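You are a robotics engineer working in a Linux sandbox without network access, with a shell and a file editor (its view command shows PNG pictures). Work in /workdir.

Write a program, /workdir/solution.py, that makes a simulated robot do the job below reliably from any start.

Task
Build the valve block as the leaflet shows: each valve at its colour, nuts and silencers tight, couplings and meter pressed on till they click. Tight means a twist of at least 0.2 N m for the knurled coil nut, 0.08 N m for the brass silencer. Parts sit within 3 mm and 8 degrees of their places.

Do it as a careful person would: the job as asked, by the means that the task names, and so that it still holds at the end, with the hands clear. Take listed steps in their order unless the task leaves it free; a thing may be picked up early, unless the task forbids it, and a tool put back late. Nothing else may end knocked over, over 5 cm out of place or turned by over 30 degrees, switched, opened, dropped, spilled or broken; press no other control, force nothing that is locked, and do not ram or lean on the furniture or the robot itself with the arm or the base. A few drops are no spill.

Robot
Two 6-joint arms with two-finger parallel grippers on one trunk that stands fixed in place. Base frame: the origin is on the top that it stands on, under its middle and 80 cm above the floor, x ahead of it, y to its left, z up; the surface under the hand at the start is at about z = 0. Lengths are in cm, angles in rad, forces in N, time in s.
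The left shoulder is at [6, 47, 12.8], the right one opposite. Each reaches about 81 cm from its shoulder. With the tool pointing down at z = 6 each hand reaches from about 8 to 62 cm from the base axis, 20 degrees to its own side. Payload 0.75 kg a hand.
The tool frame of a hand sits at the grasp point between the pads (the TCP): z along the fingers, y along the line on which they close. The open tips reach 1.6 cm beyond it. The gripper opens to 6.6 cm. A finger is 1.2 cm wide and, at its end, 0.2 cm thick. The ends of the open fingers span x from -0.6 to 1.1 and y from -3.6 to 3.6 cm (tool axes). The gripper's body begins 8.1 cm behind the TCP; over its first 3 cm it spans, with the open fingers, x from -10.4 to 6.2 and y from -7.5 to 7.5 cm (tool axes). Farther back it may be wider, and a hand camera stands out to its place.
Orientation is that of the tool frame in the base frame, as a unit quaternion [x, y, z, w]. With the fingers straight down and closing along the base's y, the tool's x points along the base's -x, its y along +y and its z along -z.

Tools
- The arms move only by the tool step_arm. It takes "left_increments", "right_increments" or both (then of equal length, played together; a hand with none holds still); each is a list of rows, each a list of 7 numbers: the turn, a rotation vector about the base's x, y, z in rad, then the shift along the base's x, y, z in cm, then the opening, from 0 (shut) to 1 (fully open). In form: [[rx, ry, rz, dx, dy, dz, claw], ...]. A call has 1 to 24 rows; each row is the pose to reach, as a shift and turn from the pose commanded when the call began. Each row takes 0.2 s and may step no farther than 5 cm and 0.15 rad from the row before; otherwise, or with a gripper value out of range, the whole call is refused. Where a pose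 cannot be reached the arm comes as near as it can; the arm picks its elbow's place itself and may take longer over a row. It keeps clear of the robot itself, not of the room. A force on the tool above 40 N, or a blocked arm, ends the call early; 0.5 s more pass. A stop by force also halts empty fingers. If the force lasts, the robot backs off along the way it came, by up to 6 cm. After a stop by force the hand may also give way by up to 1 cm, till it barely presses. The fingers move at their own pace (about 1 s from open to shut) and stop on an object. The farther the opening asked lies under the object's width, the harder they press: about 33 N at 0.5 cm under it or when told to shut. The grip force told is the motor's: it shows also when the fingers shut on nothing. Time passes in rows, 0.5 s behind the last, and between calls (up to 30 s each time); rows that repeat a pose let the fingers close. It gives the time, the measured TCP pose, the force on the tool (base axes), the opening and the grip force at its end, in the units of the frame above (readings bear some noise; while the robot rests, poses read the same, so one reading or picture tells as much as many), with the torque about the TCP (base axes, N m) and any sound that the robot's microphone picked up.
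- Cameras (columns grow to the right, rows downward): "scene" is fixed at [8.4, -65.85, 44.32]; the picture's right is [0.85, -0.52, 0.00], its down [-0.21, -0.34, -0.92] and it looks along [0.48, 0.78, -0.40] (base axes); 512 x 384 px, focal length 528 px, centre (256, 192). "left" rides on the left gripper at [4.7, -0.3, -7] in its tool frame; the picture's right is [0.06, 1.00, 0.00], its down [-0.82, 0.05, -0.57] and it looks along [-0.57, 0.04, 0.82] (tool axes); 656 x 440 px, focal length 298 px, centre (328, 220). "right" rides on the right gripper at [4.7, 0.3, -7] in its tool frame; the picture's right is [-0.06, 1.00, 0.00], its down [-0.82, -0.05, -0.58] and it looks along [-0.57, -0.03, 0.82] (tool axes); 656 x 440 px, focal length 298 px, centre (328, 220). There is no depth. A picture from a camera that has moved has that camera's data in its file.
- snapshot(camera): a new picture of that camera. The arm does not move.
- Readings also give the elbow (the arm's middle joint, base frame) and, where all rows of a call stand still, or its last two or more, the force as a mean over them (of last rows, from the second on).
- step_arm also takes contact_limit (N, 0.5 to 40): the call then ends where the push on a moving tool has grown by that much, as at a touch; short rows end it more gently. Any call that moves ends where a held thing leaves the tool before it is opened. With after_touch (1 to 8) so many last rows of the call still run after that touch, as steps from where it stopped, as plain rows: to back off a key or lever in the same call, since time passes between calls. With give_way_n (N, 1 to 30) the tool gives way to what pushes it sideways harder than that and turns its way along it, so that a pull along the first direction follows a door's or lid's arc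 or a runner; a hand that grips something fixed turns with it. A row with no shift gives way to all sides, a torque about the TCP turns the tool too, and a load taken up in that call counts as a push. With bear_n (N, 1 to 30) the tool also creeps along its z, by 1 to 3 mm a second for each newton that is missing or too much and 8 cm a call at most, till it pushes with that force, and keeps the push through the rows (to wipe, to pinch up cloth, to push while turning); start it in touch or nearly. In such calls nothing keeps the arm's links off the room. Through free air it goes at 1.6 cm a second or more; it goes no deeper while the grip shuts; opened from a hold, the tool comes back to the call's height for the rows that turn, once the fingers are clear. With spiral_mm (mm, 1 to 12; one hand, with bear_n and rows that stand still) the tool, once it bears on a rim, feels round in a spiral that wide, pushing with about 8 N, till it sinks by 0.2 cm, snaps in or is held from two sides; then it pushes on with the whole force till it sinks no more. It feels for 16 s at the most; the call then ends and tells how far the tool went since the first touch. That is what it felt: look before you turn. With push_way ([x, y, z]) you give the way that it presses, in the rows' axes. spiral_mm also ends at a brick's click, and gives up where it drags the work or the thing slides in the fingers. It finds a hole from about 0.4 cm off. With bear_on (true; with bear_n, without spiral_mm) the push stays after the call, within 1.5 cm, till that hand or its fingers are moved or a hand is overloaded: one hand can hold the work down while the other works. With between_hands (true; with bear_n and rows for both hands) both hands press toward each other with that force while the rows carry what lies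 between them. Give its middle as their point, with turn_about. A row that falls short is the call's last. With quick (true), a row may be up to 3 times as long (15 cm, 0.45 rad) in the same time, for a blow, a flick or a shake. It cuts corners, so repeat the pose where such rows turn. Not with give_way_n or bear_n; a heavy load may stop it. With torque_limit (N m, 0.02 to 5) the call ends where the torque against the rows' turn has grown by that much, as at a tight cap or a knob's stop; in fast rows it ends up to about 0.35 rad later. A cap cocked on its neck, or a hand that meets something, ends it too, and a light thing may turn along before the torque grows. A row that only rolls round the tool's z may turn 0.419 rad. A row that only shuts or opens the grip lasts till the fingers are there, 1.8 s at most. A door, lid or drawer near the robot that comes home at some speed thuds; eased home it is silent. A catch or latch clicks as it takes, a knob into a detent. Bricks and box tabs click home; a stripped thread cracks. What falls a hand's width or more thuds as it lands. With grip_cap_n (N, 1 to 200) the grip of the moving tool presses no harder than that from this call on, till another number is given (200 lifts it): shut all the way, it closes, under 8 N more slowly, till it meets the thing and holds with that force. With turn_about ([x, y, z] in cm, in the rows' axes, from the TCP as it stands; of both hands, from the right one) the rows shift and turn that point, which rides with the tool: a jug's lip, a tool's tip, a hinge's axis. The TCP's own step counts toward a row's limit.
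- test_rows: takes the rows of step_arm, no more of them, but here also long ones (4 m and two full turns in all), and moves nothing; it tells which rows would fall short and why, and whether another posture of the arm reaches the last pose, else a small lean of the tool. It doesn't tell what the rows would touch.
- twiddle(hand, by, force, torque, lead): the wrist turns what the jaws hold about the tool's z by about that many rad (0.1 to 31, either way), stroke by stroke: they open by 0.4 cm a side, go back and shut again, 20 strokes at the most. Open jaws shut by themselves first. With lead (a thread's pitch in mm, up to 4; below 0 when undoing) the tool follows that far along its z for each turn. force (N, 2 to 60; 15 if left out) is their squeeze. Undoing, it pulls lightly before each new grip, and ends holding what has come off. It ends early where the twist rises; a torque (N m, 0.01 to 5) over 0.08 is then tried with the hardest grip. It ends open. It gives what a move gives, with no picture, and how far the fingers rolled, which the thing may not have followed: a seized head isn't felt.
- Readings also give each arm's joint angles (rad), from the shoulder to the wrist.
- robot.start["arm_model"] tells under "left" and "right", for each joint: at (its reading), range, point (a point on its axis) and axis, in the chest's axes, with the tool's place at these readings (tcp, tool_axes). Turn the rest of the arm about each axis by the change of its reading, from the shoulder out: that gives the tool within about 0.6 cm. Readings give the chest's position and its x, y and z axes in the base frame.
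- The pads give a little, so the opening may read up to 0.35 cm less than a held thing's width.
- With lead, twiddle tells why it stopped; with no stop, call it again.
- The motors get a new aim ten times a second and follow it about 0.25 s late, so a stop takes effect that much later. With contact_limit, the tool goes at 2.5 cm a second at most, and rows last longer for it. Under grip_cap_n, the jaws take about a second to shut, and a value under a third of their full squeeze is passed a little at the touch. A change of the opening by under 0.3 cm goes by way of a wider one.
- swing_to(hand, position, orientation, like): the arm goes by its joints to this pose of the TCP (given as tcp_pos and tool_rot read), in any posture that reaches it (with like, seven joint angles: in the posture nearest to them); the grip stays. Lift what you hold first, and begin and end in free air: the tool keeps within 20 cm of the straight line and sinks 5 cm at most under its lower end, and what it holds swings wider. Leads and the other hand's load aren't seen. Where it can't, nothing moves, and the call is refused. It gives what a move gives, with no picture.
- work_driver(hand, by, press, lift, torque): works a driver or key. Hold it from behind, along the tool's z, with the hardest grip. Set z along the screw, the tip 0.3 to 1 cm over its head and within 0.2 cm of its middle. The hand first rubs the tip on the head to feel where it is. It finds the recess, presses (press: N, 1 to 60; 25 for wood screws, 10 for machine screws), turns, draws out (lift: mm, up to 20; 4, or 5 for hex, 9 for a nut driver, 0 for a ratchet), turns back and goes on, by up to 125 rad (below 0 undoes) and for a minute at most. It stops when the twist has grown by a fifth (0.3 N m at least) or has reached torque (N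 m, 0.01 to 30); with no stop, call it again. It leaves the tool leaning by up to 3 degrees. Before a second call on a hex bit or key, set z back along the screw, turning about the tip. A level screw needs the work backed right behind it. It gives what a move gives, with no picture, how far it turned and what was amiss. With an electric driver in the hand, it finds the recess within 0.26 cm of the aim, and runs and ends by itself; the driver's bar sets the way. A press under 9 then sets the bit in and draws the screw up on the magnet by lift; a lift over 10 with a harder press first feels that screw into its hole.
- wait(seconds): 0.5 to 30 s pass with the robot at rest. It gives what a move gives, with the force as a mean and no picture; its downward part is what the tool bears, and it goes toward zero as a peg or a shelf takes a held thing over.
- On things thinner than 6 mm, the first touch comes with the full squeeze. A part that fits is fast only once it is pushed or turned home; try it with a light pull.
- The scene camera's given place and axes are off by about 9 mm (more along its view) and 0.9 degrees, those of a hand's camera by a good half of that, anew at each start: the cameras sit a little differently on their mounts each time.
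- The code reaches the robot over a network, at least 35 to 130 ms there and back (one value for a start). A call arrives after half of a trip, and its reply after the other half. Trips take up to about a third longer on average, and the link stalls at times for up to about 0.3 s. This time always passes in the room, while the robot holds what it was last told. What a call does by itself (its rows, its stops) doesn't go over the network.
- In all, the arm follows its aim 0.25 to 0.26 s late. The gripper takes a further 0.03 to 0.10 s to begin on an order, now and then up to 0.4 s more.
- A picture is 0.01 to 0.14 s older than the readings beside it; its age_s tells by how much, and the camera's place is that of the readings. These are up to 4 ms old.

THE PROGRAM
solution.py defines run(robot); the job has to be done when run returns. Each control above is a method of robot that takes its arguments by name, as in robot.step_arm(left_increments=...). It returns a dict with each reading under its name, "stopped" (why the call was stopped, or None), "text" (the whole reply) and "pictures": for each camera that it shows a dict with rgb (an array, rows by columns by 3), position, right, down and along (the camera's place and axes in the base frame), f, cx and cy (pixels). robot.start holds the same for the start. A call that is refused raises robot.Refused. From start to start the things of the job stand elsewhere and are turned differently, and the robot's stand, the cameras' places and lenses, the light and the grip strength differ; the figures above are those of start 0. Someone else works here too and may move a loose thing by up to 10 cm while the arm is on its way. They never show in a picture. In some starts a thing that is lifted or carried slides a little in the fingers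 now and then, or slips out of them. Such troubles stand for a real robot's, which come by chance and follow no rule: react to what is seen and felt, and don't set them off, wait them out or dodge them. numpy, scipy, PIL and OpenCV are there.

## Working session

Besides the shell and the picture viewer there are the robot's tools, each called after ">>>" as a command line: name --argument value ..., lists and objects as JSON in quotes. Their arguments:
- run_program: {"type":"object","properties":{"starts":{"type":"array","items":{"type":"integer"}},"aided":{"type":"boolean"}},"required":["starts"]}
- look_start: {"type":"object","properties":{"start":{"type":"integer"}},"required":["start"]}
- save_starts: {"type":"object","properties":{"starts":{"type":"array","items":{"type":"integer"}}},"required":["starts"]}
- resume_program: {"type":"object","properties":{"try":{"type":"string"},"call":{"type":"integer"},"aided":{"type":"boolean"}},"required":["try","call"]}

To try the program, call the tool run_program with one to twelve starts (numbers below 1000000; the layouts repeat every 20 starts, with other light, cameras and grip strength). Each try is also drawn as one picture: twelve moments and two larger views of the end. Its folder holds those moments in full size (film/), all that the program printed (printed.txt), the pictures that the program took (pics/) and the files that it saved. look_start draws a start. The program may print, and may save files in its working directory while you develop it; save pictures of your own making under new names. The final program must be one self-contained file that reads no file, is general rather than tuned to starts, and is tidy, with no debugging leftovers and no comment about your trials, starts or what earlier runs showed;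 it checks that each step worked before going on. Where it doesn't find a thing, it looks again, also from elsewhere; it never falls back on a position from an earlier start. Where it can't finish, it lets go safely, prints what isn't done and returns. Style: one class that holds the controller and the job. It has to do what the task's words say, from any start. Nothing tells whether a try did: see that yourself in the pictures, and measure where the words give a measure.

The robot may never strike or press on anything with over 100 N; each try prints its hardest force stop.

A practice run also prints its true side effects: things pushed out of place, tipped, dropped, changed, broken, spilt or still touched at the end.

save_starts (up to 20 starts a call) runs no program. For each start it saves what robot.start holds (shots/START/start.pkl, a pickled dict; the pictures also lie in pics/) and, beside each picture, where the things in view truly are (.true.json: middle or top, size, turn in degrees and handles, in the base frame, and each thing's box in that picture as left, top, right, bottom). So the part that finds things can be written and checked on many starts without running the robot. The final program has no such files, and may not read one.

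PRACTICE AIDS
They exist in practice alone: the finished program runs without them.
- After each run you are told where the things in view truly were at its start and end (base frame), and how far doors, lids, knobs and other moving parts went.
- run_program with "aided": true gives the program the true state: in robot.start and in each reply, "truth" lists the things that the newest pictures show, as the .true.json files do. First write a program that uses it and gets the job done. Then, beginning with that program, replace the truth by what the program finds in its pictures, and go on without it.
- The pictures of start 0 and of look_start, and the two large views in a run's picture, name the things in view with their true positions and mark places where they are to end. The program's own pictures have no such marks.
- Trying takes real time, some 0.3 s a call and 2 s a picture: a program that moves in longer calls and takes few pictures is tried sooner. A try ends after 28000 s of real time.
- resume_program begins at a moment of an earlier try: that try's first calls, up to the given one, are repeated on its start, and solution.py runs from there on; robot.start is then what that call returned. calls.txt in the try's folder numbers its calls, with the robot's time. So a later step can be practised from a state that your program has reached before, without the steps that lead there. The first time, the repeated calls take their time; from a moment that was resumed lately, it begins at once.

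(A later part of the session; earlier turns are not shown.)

View /tmp/scenes0.png

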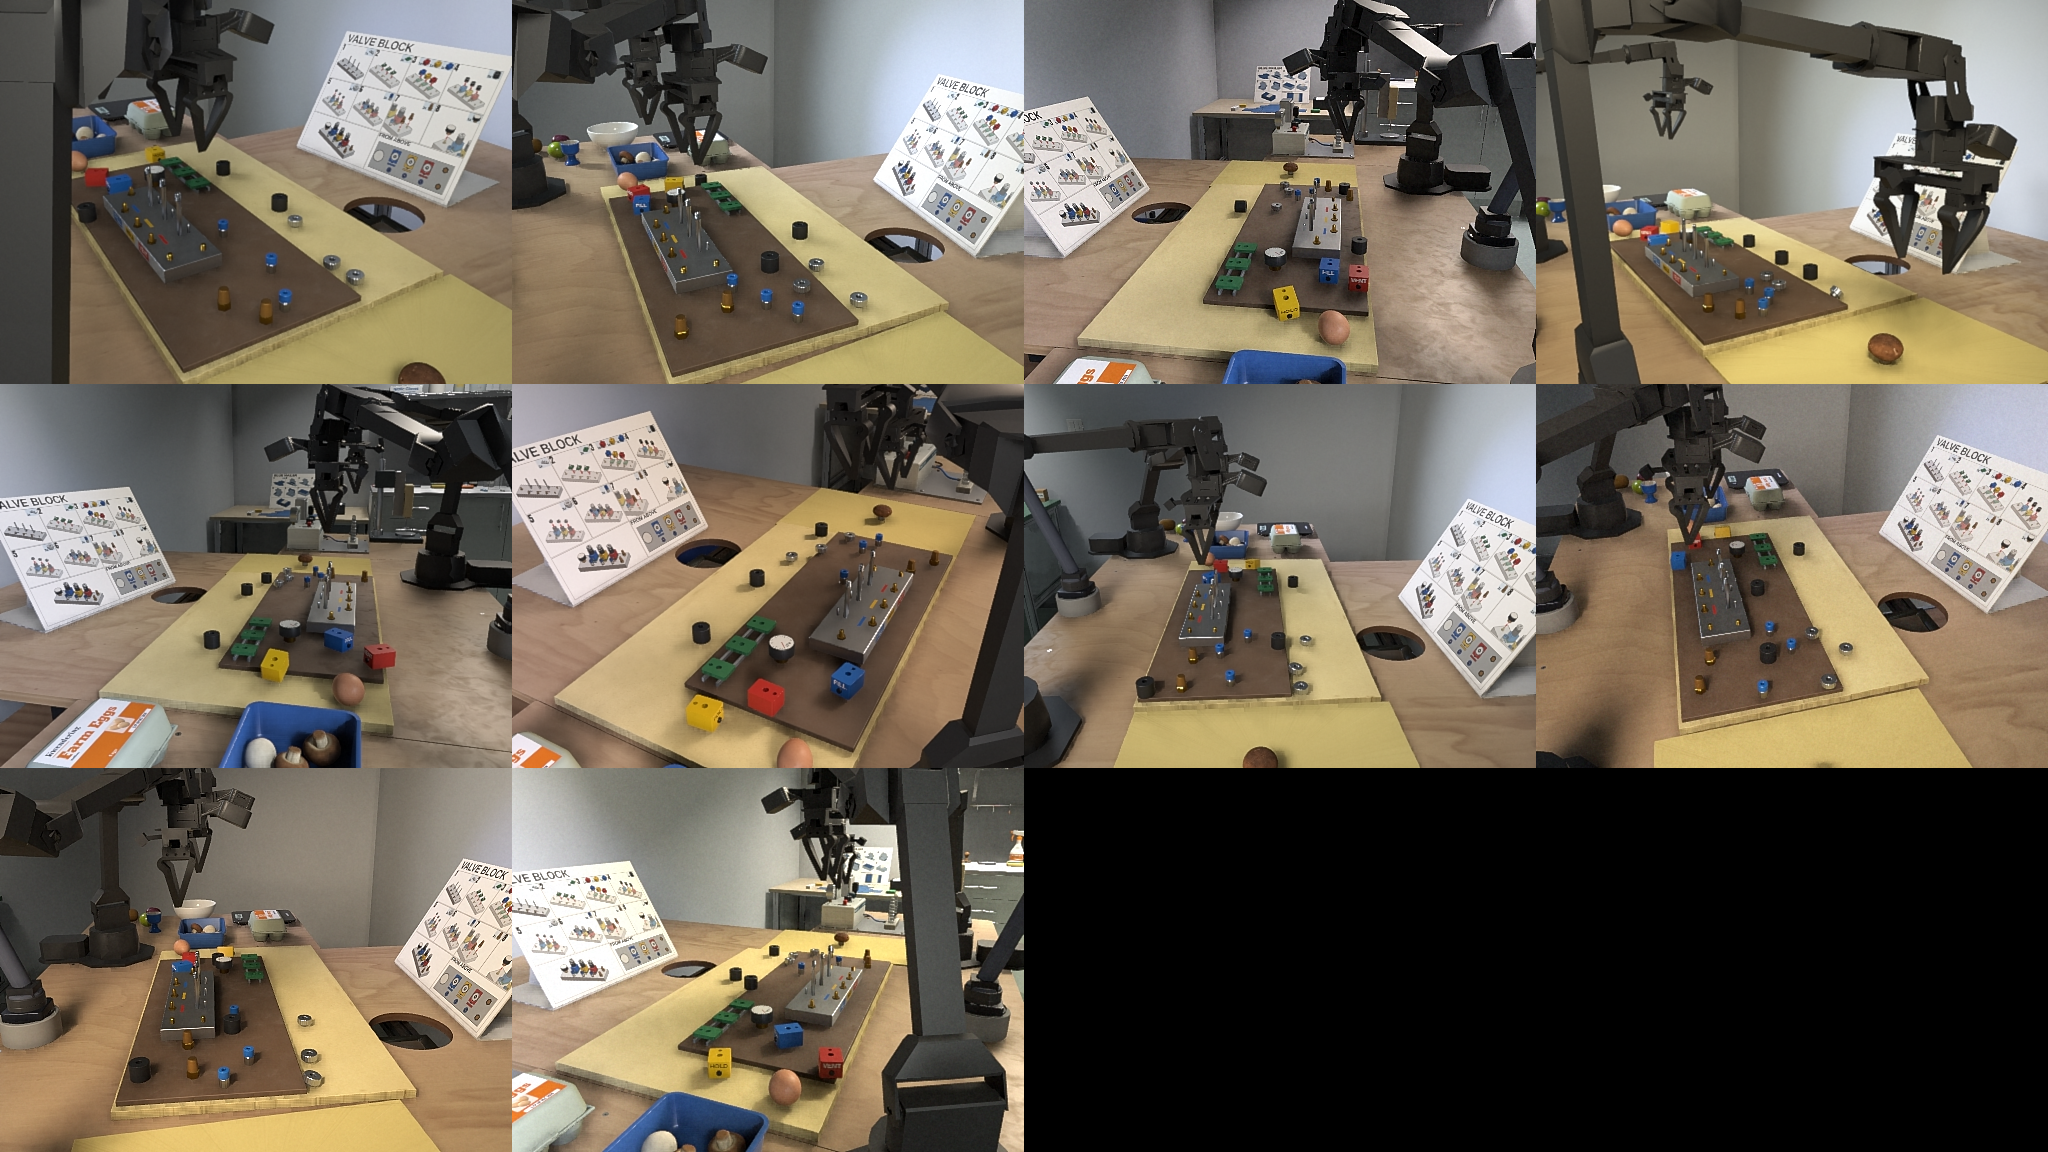

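View /tmp/scenes1.png

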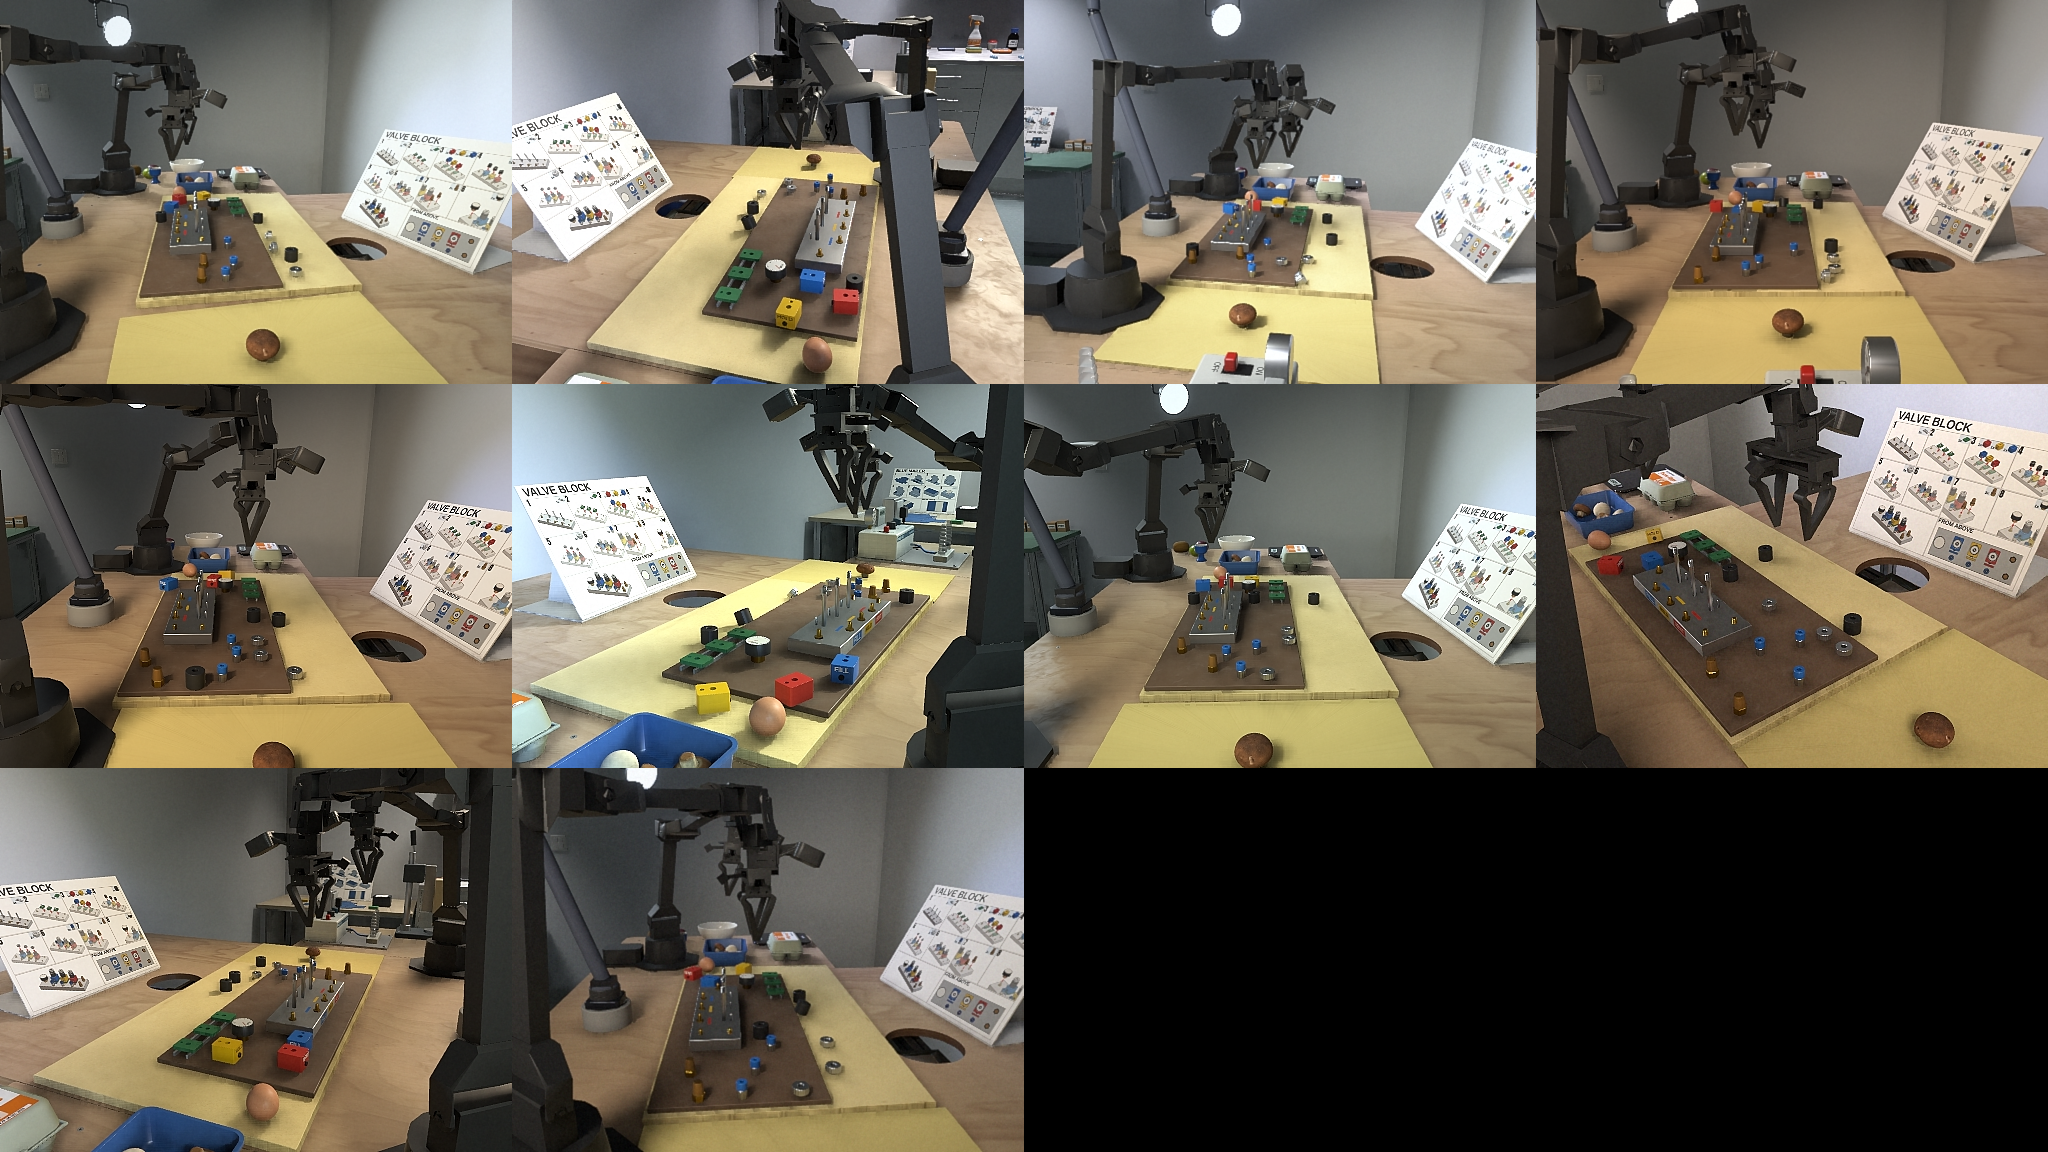

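```bash
cd /workdir; python3 -c "
import json,numpy as np,pickle
from collections import defaultdict
R=defaultdict(list)
for s in range(20):
    d=json.load(open(f'shots/{s}/pics/000_scene.true.json'))
    st=pickle.load(open(f'shots/{s}/start.pkl','rb'))
    g=[t for t in d['things'] if 'gasket' in t['name']]
    print(s,'gask',sorted([tuple(t['centre'][:2]) for t in g])[1],g[0]['yaw'],'L',st['left_tcp_pos'],'R',st['right_tcp_pos'],'sh',st['arm_model']['left']['point'][1],st['chest position'], 'cam',st['pictures']['scene']['position'], st['pictures']['scene']['f'],st['pictures']['left']['f'])
    for t in d['things']:
        R[t['name']].append(t['centre'])
        if t['tilt']: print('      ',t['name'],t['centre'],t['yaw'],t['tilt'],t['foot_top_z'])
for k,v in R.items(): v=np.array(v); print(k,v.min(0),v.max(0))
"
```

```text
0 gask (47.1, 24.5) -90.0 L [30.2, 18.38, 24.08] R [33.61, -10.78, 23.92] sh [6.0, 47.0, 0.0] [0.0, 0.0, 12.82] cam [  8.4  -65.85  44.32] 527.5 297.8
1 gask (47.1, 19.5) -90.0 L [31.87, 15.15, 24.02] R [33.42, -11.33, 23.94] sh [6.0, 47.0, 0.0] [-0.0, 0.0, 12.8] cam [ 15.96 -77.21  42.99] 495.4 297.8
2 gask (47.1, 14.5) -90.0 L [28.33, 5.37, 26.39] R [30.55, -17.69, 24.04] sh [6.0, 47.0, 0.0] [-0.01, -0.01, 12.81] cam [30.82 83.52 41.78] 444.1 297.8
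       yellow valve [37.0, 25.9, 3.4] -161.0 18 [1.4, 5.4]
       solenoid coil [53.1, -14.7, 2.8] 92.0 90 [0.7, 5.0]
3 gask (47.0, 29.5) -90.0 L [41.03, 42.56, 27.67] R [39.59, -46.91, 20.4] sh [6.0, 47.0, 0.0] [0.0, 0.01, 12.81] cam [ -1.11 -86.27  36.6 ] 527.5 297.8
       knurled coil nut [51.2, -15.3, 2.6] 117.0 53 [0.7, 4.5]
4 gask (47.1, 9.5) -90.0 L [34.81, 5.63, 23.85] R [29.99, -29.07, 27.92] sh [6.0, 47.0, 0.0] [-0.02, 0.0, 12.8] cam [29.98 81.01 35.79] 442.2 297.8
       yellow valve [41.0, 20.8, 3.4] -9.0 20 [1.4, 5.4]
5 gask (42.1, 29.5) -90.0 L [27.64, 22.12, 33.05] R [28.87, -1.53, 23.89] sh [6.0, 47.0, 0.0] [-0.02, -0.02, 12.8] cam [ 7.25 86.14 53.06] 527.5 297.8
6 gask (47.1, 9.5) -90.0 L [34.79, 5.44, 23.86] R [35.9, -27.56, 24.11] sh [6.0, 47.0, 0.0] [0.0, 0.0, 12.82] cam [  44.38 -100.05   47.91] 424.7 297.8
       yellow valve [43.6, 21.6, 3.2] -27.0 14 [1.4, 5.1]
       knurled coil nut [51.7, -33.0, 2.3] -5.0 12 [1.3, 3.3]
7 gask (47.1, 14.5) -90.0 L [34.8, 5.37, 23.86] R [29.15, -19.98, 27.18] sh [6.0, 47.0, 0.0] [0.01, 0.0, 12.79] cam [ 29.26 -81.69  55.04] 442.5 297.8
       yellow valve [38.5, 26.3, 3.2] -99.0 19 [1.4, 5.1]
8 gask (42.1, 24.5) -90.0 L [31.07, 16.75, 28.82] R [28.2, -6.17, 26.57] sh [6.0, 47.0, 0.0] [-0.0, 0.0, 12.8] cam [ 33.62 -78.92  39.56] 462.7 297.8
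       yellow valve [36.3, 36.8, 3.1] 85.0 18 [1.4, 4.9]
       knurled coil nut [46.5, -22.8, 2.3] -116.0 13 [1.2, 3.4]
9 gask (42.1, 19.5) -90.0 L [27.8, 7.72, 28.86] R [30.99, -16.85, 24.02] sh [6.0, 47.0, 0.0] [-0.01, 0.01, 12.8] cam [ 7.53 82.08 36.39] 433.9 297.8
10 gask (47.0, 9.5) -90.0 L [33.53, 11.01, 23.9] R [30.74, -17.33, 24.0] sh [6.0, 47.0, 0.0] [-0.01, -0.01, 12.8] cam [  34.31 -102.13   36.  ] 380.0 297.8
       knurled coil nut [52.4, -16.2, 2.7] -95.0 90 [1.1, 4.2]
       knurled coil nut [52.0, -23.7, 2.7] 94.0 90 [1.1, 4.2]
11 gask (37.0, 14.5) -90.0 L [28.02, 6.82, 28.27] R [30.73, -17.34, 24.03] sh [6.0, 47.0, 0.0] [-0.02, -0.0, 12.81] cam [12.19 77.67 50.1 ] 437.4 297.8
       solenoid coil [41.9, -5.3, 3.2] -67.0 22 [1.2, 5.1]
12 gask (37.0, 14.5) -90.0 L [34.94, 4.67, 23.89] R [30.65, -17.55, 24.06] sh [6.0, 47.0, 0.0] [0.01, 0.01, 12.81] cam [  48.   -129.4    43.57] 513.1 297.8
       knurled coil nut [41.3, -33.0, 2.5] -57.0 50 [0.6, 4.4]
13 gask (42.1, 19.5) -90.0 L [33.55, 10.85, 23.94] R [30.83, -17.3, 29.38] sh [6.0, 47.0, 0.0] [0.02, -0.03, 12.8] cam [  39.94 -118.91   37.89] 527.5 297.8
       solenoid coil [39.1, 31.7, 3.1] 151.0 18 [1.2, 5.0]
       knurled coil nut [47.0, -26.4, 2.7] 94.0 90 [1.1, 4.2]
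14 gask (37.1, 14.5) -90.0 L [34.56, 6.95, 23.92] R [34.26, -23.84, 24.09] sh [6.0, 47.0, 0.0] [0.01, -0.01, 12.82] cam [ 30.95 -89.68  37.44] 405.4 297.8
       yellow valve [30.9, 26.4, 3.3] -116.0 16 [1.4, 5.1]
15 gask (47.1, 24.5) -90.0 L [28.89, 20.34, 28.38] R [35.0, -4.75, 23.86] sh [6.0, 47.0, 0.0] [-0.01, -0.0, 12.81] cam [ 3.92 89.28 33.65] 527.5 297.8
       solenoid coil [51.7, 9.6, 3.2] 16.0 24 [1.2, 5.1]
       knurled coil nut [51.3, -11.2, 2.5] -22.0 52 [0.8, 4.3]
16 gask (47.1, 19.5) -90.0 L [32.63, 13.28, 24.0] R [34.17, -8.72, 23.88] sh [6.0, 47.0, 0.0] [-0.0, -0.01, 12.8] cam [ 44.06 -90.91  37.46] 411.1 297.8
17 gask (47.1, 9.5) -90.0 L [34.78, 5.94, 23.84] R [41.02, -31.53, 24.02] sh [6.0, 47.0, 0.0] [-0.02, 0.01, 12.79] cam [  3.94 -84.62  51.42] 525.1 297.8
       yellow valve [40.5, 20.7, 3.4] -22.0 20 [1.4, 5.5]
18 gask (47.1, 24.5) -90.0 L [31.36, 16.29, 24.04] R [26.59, -11.2, 28.87] sh [6.0, 47.0, 0.0] [-0.01, 0.0, 12.79] cam [12.91 84.89 35.19] 416.9 297.8
19 gask (37.0, 14.5) -90.0 L [27.13, 9.74, 27.7] R [30.52, -17.69, 24.06] sh [6.0, 47.0, 0.0] [-0.01, 0.0, 12.8] cam [ 26.52 -86.83  38.16] 421.8 297.8
       solenoid coil [41.9, -2.5, 3.1] 167.0 21 [1.3, 5.0]
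valve gasket [37.   3.   3.3] [47.1 36.   3.3]
blue valve [15.3  8.4  3.6] [34.8 29.8  3.6]
solenoid coil [ 15.7 -38.8   2.7] [56.7 31.9  3.6]
yellow valve [25.7 20.7  2.7] [46.2 44.6  3.6]
red valve [16.5 12.4  3.6] [34.2 38.3  3.6]
knurled coil nut [ 36.2 -38.7   2.1] [55.1 -2.8  3. ]
outlet coupling [ 26.  -37.8   3.6] [44.7  2.   3.6]
brass silencer [ 17.1 -33.6   3.8] [36.1 -7.8  3.8]
```

>>> look_start --start 2

```text
t: 0.0
left_tcp_pos: [28.33, 5.37, 26.39]
left_tool_rot: [0.002, 1.0, 0.007, -0.004]
left_ft_force: [0.1, -0.7, 1.1]
left_moment: [0.03, 0.03, -0.01]
left_grip_width: 6.61
left_gripper_force: 0.1
left_joint angles: [1.079, 0.482, 0.0, 0.757, 0.0, 1.918, 1.073]
left_elbow: [15.1, 30.11, 36.63]
right_tcp_pos: [30.55, -17.69, 24.04]
right_tool_rot: [-0.003, 1.0, -0.005, -0.004]
right_ft_force: [-0.9, -0.2, -0.7]
right_moment: [0.04, 0.0, 0.0]
right_grip_width: 6.61
right_gripper_force: 0.1
right_joint angles: [0.873, 0.089, 0.0, 1.419, 0.0, 1.648, 0.867]
right_elbow: [11.48, -40.41, 42.2]
chest position: [-0.01, -0.01, 12.81]
chest axes: [[1.0, -0.0002, 0.0], [0.0002, 1.0, 0.0], [0.0, 0.0, 1.0]]
pictures: runs/002_start2/pics/000_scene.png, runs/002_start2/pics/000_right.png, runs/002_start2/pics/000_left.png
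```

```bash
cd /workdir; python3 -c "
from PIL import Image
im=Image.new('RGB',(656*2*3//2,(440+384)*3//2))
a=[Image.open(f'runs/002_start2/pics/000_{c}.png') for c in ['right','left','scene']]
a=[x.resize((x.width*3//2,x.height*3//2),Image.LANCZOS) for x in a]
im.paste(a[0],(0,0));im.paste(a[1],(984,0));im.paste(a[2],(0,660)); im.save('/tmp/a.png')"
```

```text
(no output)
```

View /tmp/a.png

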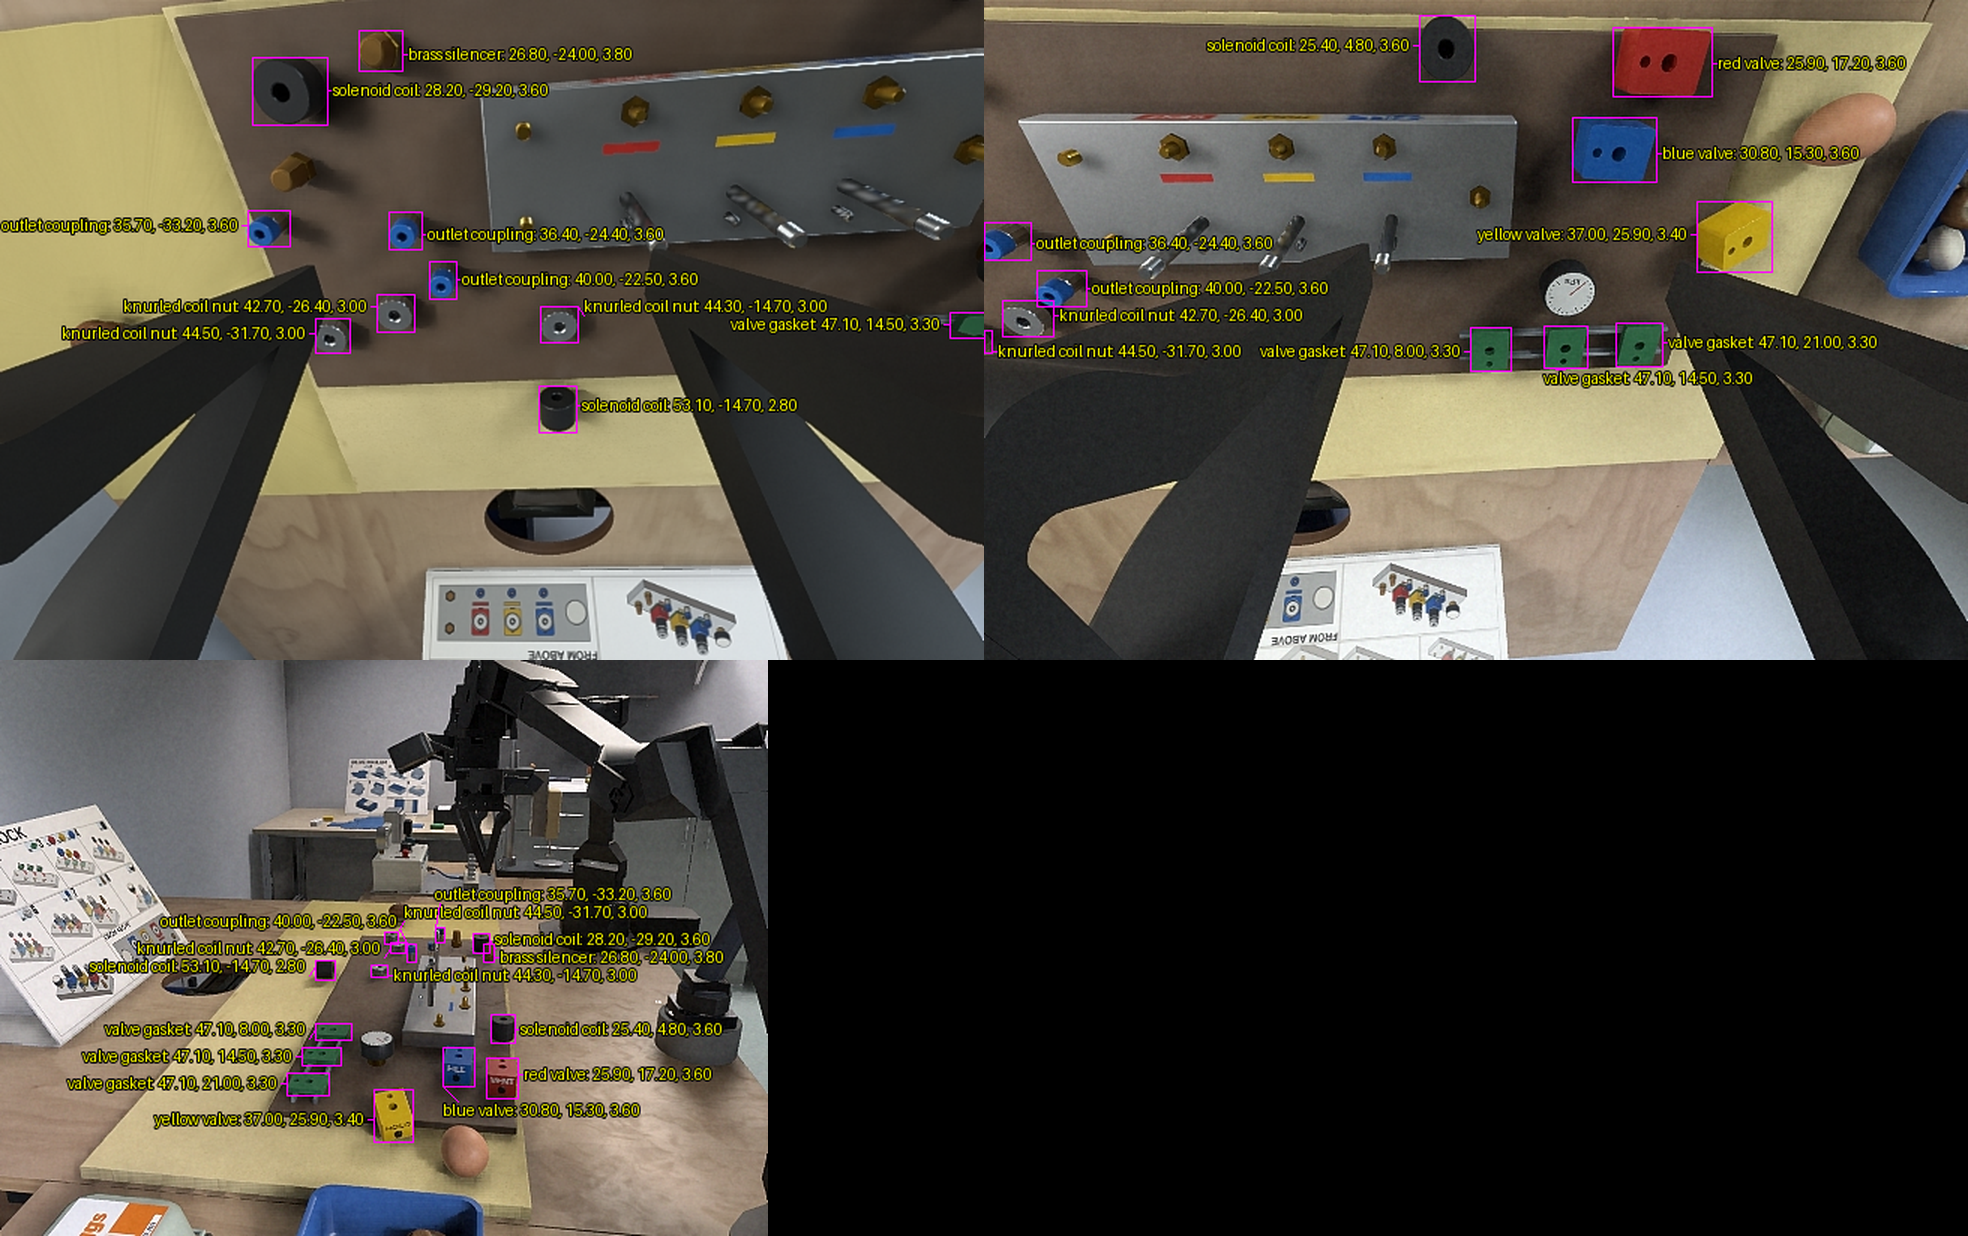

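```bash
cd /workdir; cat > solution.py <<'EOF'
import numpy as np, time, os, pickle
from scipy.spatial.transform import Rotation as Rot
DOWN=Rot.from_quat([0,1,0,0])
class A:
    def __init__(s,robot):
        s.r=robot; s.last=robot.start
        s.p={h:np.array(robot.start[h+'_tcp_pos']) for h in('left','right')}
        s.R={h:Rot.from_quat(robot.start[h+'_tool_rot']) for h in('left','right')}
        s.g={'left':1,'right':1}
    def go(s,h,p,R,g=None,hold=1,**kw):
        p=np.array(p,float); g=s.g[h] if g is None else g
        d=p-s.p[h]; rv=(R*s.R[h].inv()).as_rotvec()
        n=max(1,int(np.ceil(max(np.linalg.norm(d)/3,np.linalg.norm(rv)/0.12))))
        rows=[list(rv*k/n)+list(d*k/n)+[g] for k in range(1,n+1)]
        rows+= [rows[-1]]*hold
        t=time.time()
        o=s.r.step_arm(**{h+'_increments':[[float(v) for v in r] for r in rows]},**kw)
        s.p[h]=p; s.R[h]=R; s.g[h]=g; s.last=o
        e=(Rot.from_quat(o[h+'_tool_rot'])*R.inv()).as_rotvec()
        print(h,'t',o['t'],'cmd',p,'err',np.round(np.array(o[h+'_tcp_pos'])-p,2),np.round(np.degrees(e),1),'F',o[h+'_ft_force'],o['stopped'],list(o['pictures']),'wall %.1f'%(time.time()-t))
        return o
def run(robot):
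    print(os.getcwd(),os.listdir('.'),os.path.exists('/workdir/shots'),os.cpu_count())
    print([m for m in dir(robot) if not m.startswith('_')])
    a=A(robot)
    print(robot.start.get('truth'))
    o=a.go('right',[30,-30,24],DOWN)
    print(o['text']); print(o.keys())
    for p in ([33,8,22],[33,3,18],[36,3,16],[36,8,14],[36,-2,14],[40,3,14],[32,3,14]):
        o=a.go('left',p,DOWN)
        t=time.time(); o=robot.snapshot(camera='left'); print('snap',time.time()-t)
    print(o['text']); print(o.keys())
EOF
```

```text
(no output)
```

>>> run_program --starts '[0]' --aided true

```text
start 0: the program ran to its end; ended at 13 s after 15 calls; force stops 0; side effects: none; picture: runs/003_start0/film.png
truly, at the start (base frame, cm): valve gasket middle [47.1, 31.0, 3.3], turned -90.0 degrees; blue valve middle [33.6, 24.0, 3.6], turned -90.0 degrees; solenoid coil middle [25.2, 15.6, 3.6], turned -3.0 degrees; valve gasket middle [47.1, 24.5, 3.3], turned -90.0 degrees; yellow valve middle [46.2, 37.9, 2.7], turned 2.0 degrees; solenoid coil middle [55.5, 23.5, 2.7], turned 85.0 degrees; valve gasket middle [47.1, 18.0, 3.3], turned -90.0 degrees; red valve middle [31.2, 30.1, 3.6], turned -118.0 degrees; solenoid coil middle [56.4, 3.7, 2.7], turned 174.0 degrees; knurled coil nut middle [55.1, -3.0, 2.1], turned 32.0 degrees; outlet coupling middle [42.3, -1.2, 3.6], turned 26.0 degrees; knurled coil nut middle [52.2, -16.5, 2.1], turned -11.0 degrees; outlet coupling middle [43.3, -13.8, 3.6], turned -4.0 degrees; knurled coil nut middle [52.6, -21.2, 2.1], turned -89.0 degrees; outlet coupling middle [40.0, -22.1, 3.6], turned -90.0 degrees; brass silencer middle [33.5, -17.8, 3.8], turned 98.0 degrees
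truly, at the end (base frame, cm): valve gasket middle [47.1, 31.0, 3.3], turned -90.0 degrees; blue valve middle [33.6, 24.0, 3.6], turned -90.0 degrees; solenoid coil middle [25.2, 15.6, 3.6], turned -3.0 degrees; valve gasket middle [47.1, 24.5, 3.3], turned -90.0 degrees; yellow valve middle [46.2, 37.9, 2.7], turned 2.0 degrees; valve gasket middle [47.1, 18.0, 3.3], turned -90.0 degrees; red valve middle [31.1, 30.1, 3.6], turned -118.0 degrees; solenoid coil middle [56.4, 3.7, 2.7], turned 174.0 degrees; knurled coil nut middle [55.1, -3.0, 2.1], turned 32.0 degrees; outlet coupling middle [42.3, -1.2, 3.6], turned 26.0 degrees; knurled coil nut middle [52.2, -16.5, 2.1], turned -11.0 degrees; outlet coupling middle [43.3, -13.8, 3.6], turned -4.0 degrees; knurled coil nut middle [52.6, -21.2, 2.1], turned -89.0 degrees; outlet coupling middle [40.0, -22.1, 3.6], turned -90.0 degrees; brass silencer middle [33.5, -17.8, 3.8], turned 98.0 degrees; brass silencer middle [36.7, -22.8, 3.8], turned -32.0 degrees
': [40.0, -22.1, 3.6], 'size': [1.6, 1.6, 2.6], 'yaw': -90.0, 'tilt': 0, 'foot_top_z': [2.3, 4.9]}, {'name': 'brass silencer', 'centre': [33.5, -17.8, 3.8], 'size': [1.9, 1.6, 3.0], 'yaw': 98.0, 'tilt': 0, 'foot_top_z': [2.3, 5.3]}]
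right t 2.2 cmd [ 30. -30.  24.] err [0.26 0.09 0.54] [ 0.3 -0.1 -0.2] F [6.3, 5.4, 2.4] None [] wall 1.4
t: 2.2
left_tcp_pos: [30.19, 18.39, 24.07]
left_tool_rot: [0.003, 1.0, 0.005, -0.004]
left_ft_force: [1.9, -1.6, 1.5]
left_moment: [0.2, 0.03, 0.0]
left_grip_width: 6.59
left_gripper_force: 0.0
left_joint angles: [0.869, 0.061, 0.0, 1.454, 0.0, 1.641, 0.864]
left_elbow: [11.02, 41.01, 42.41]
right_tcp_pos: [30.26, -29.91, 24.54]
right_tool_rot: [0.002, 1.0, 0.003, 0.001]
right_ft_force: [6.3, 5.4, 2.4]
right_moment: [0.02, -0.17, 0.0]
right_grip_width: 6.59
right_gripper_force: 0.1
right_joint angles: [0.611, -0.208, 0.0, 1.742, 0.003, 1.606, 0.614]
right_elbow: [5.68, -47.21, 43.4]
right joints allow a turn about the tool's z of: [2.443, -3.665]
chest position: [0.0, 0.0, 12.82]
chest axes: [[1.0, 0.0, 0.0], [0.0, 1.0, 0.0], [0.0, 0.0, 1.0]]
dict_keys(['stopped', 'text', 't', 'left_tcp_pos', 'left_tool_rot', 'left_ft_force', 'left_moment', 'left_grip_width', 'left_gripper_force', 'left_joint angles', 'left_elbow', 'right_tcp_pos', 'right_tool_rot', 'right_ft_force', 'right_moment', 'right_grip_width', 'right_gripper_force', 'right_joint angles', 'right_elbow', "right joints allow a turn about the tool's z of", 'chest position', 'chest axes', 'truth', 'pictures'])
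left t 3.8 cmd [33.  8. 22.] err [-0.23  0.32  0.01] [ 0.3  0.2 -0.1] F [-6.5, 10.0, -4.9] None [] wall 1.0
snap 0.972184419631958
left t 5.4 cmd [33.  3. 18.] err [-0.15  0.35  0.09] [ 0.6  0.3 -0.1] F [-7.0, 11.9, -3.0] None [] wall 0.9
snap 1.0690805912017822
left t 6.7 cmd [36.  3. 16.] err [-0.06  0.26 -0.13] [0.7 0.3 0.3] F [-7.7, 12.0, -3.4] None [] wall 0.8
snap 0.7102382183074951
left t 8.1 cmd [36.  8. 14.] err [ 0.07 -0.07 -0.99] [1.1 0.9 0.2] F [9.4, -12.8, 2.3] None [] wall 1.2
snap 1.1083157062530518
left t 9.6 cmd [36. -2. 14.] err [-0.22  0.71 -0.15] [ 0.2  0.  -0.1] F [-4.1, 4.8, 1.0] None [] wall 2.1
snap 0.8663442134857178
left t 11.2 cmd [40.  3. 14.] err [-0.14  0.62 -1.61] [1.4 1.  0.5] F [15.0, -18.1, 3.4] None [] wall 0.9
snap 1.0207736492156982
left t 12.7 cmd [32.  3. 14.] err [-0.01  0.44 -1.34] [ 1.4  0.8 -0.2] F [8.9, -14.4, 2.0] None [] wall 1.0
snap 0.837632417678833
taken
dict_keys(['stopped', 'text', 'taken', 'truth', 'pictures'])
```

```bash
cd /workdir; ls runs/003_start0 runs/003_start0/*/; head -c 700 runs/003_start0/printed.txt; echo; cat runs/003_start0/calls.txt | cut -c1-200
```

```text
runs/003_start0:
calls.txt
film
film.png
pics
printed.txt
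solution.py

runs/003_start0/film/:
00_0s.png
01_0s.png
02_5s.png
03_5s.png
04_5s.png
05_5s.png
06_11s.png
07_11s.png
08_11s.png
09_11s.png
10_13s.png
11_13s.png

runs/003_start0/pics/:
000_left.json
000_left.png
000_right.json
000_right.png
000_scene.json
000_scene.png
003_left.json
003_left.png
006_left.json
006_left.png
008_left.json
008_left.png
010_left.json
010_left.png
012_left.json
012_left.png
015_left.json
015_left.png
017_left.json
017_left.png
/workdir/runs/003_start0 ['.link', 'solution.py', 'printed.txt', 'pics'] True 2
['Refused', 'start']
[{'name': 'valve gasket', 'centre': [47.1, 31.0, 3.3], 'size': [3.2, 4.1, 0.6], 'yaw': -90.0, 'tilt': 0, 'foot_top_z': [3.0, 3.6]}, {'name': 'blue valve', 'centre': [33.6, 24.0, 3.6], 'size': [3.2, 4.1, 2.6], 'yaw': -90.0, 'tilt': 0, 'foot_top_z': [2.3, 4.9]}, {'name': 'solenoid coil', 'centre': [25.2, 15.6, 3.6], 'size': [3.0, 3.0, 2.6], 'yaw': -3.0, 'tilt': 0, 'foot_top_z': [2.3, 4.9]}, {'name': 'valve gasket', 'centre': [47.1, 24.5, 3.3], 'size': [3.2, 4.1, 0.6], 'yaw': -90.0, 'tilt': 0, 'foot_top_z': [3.0, 3.6]}, {'name': 'yellow valve', 'centre': [46.2, 37.9, 2.7], 'size': [3.2, 4.1, 2.6
1 2.2 s step_arm
2 3.8 s step_arm
3 3.9 s snapshot
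4 5.4 s step_arm
5 5.5 s snapshot
6 6.7 s step_arm
7 6.8 s snapshot
8 8.1 s step_arm
9 8.2 s snapshot
10 9.6 s step_arm
11 9.7 s snapshot
12 11.2 s step_arm
13 11.3 s snapshot
14 12.7 s step_arm
15 12.8 s snapshot
```

View /workdir/runs/003_start0/film.png

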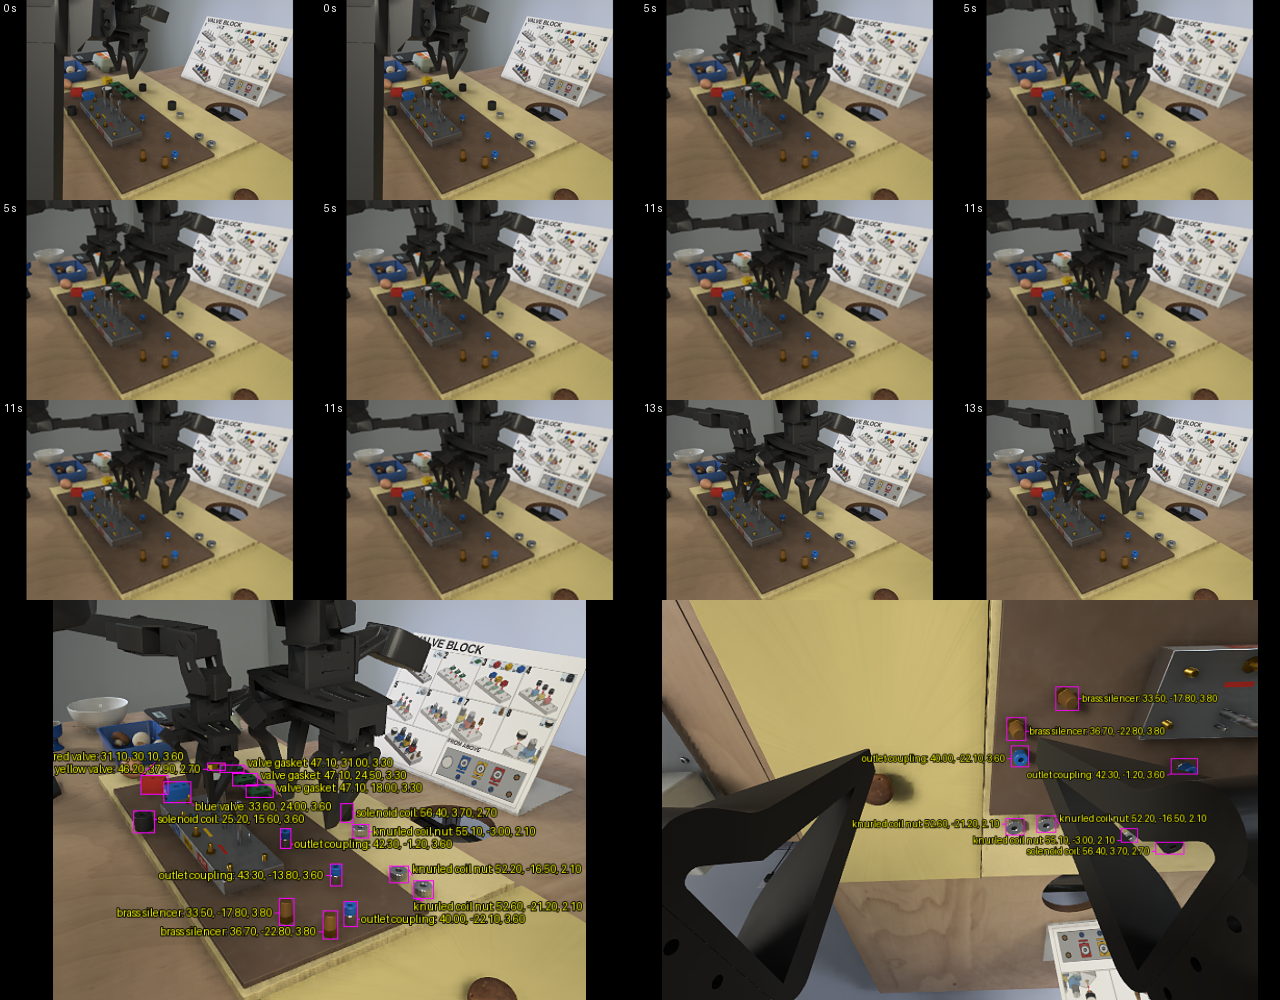

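```bash
cd /workdir; mkdir -p tools; cat > tools/mont.py <<'EOF'
import sys
from PIL import Image, ImageDraw
def mont(files,out,cols=2,scale=1.0,crop=None):
    ims=[Image.open(f).convert('RGB') if isinstance(f,str) else Image.fromarray(f) for f in files]
    if crop: ims=[i.crop(crop) for i in ims]
    ims=[i.resize((int(i.width*scale),int(i.height*scale)),Image.LANCZOS) for i in ims]
    w=max(i.width for i in ims);h=max(i.height for i in ims)
    M=Image.new('RGB',(w*min(cols,len(ims)),h*((len(ims)+cols-1)//cols)))
    for k,i in enumerate(ims):
        M.paste(i,((k%cols)*w,(k//cols)*h))
        if isinstance(files[k],str): ImageDraw.Draw(M).text(((k%cols)*w+3,(k//cols)*h+3),files[k].split('/')[-1],fill=(0,255,255))
    M.save(out)
if __name__=='__main__':
    import argparse
    p=argparse.ArgumentParser();p.add_argument('files',nargs='+');p.add_argument('-c',type=int,default=2);p.add_argument('-s',type=float,default=1);p.add_argument('-o',default='/tmp/a.png');p.add_argument('--crop')
    a=p.parse_args(); mont(a.files,a.o,a.c,a.s,tuple(map(int,a.crop.split(','))) if a.crop else None)
EOF
cd runs/003_start0/pics; python3 /workdir/tools/mont.py 006_left.png 008_left.png 012_left.png 017_left.png -s 1.5
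```

```text
(no output)
```

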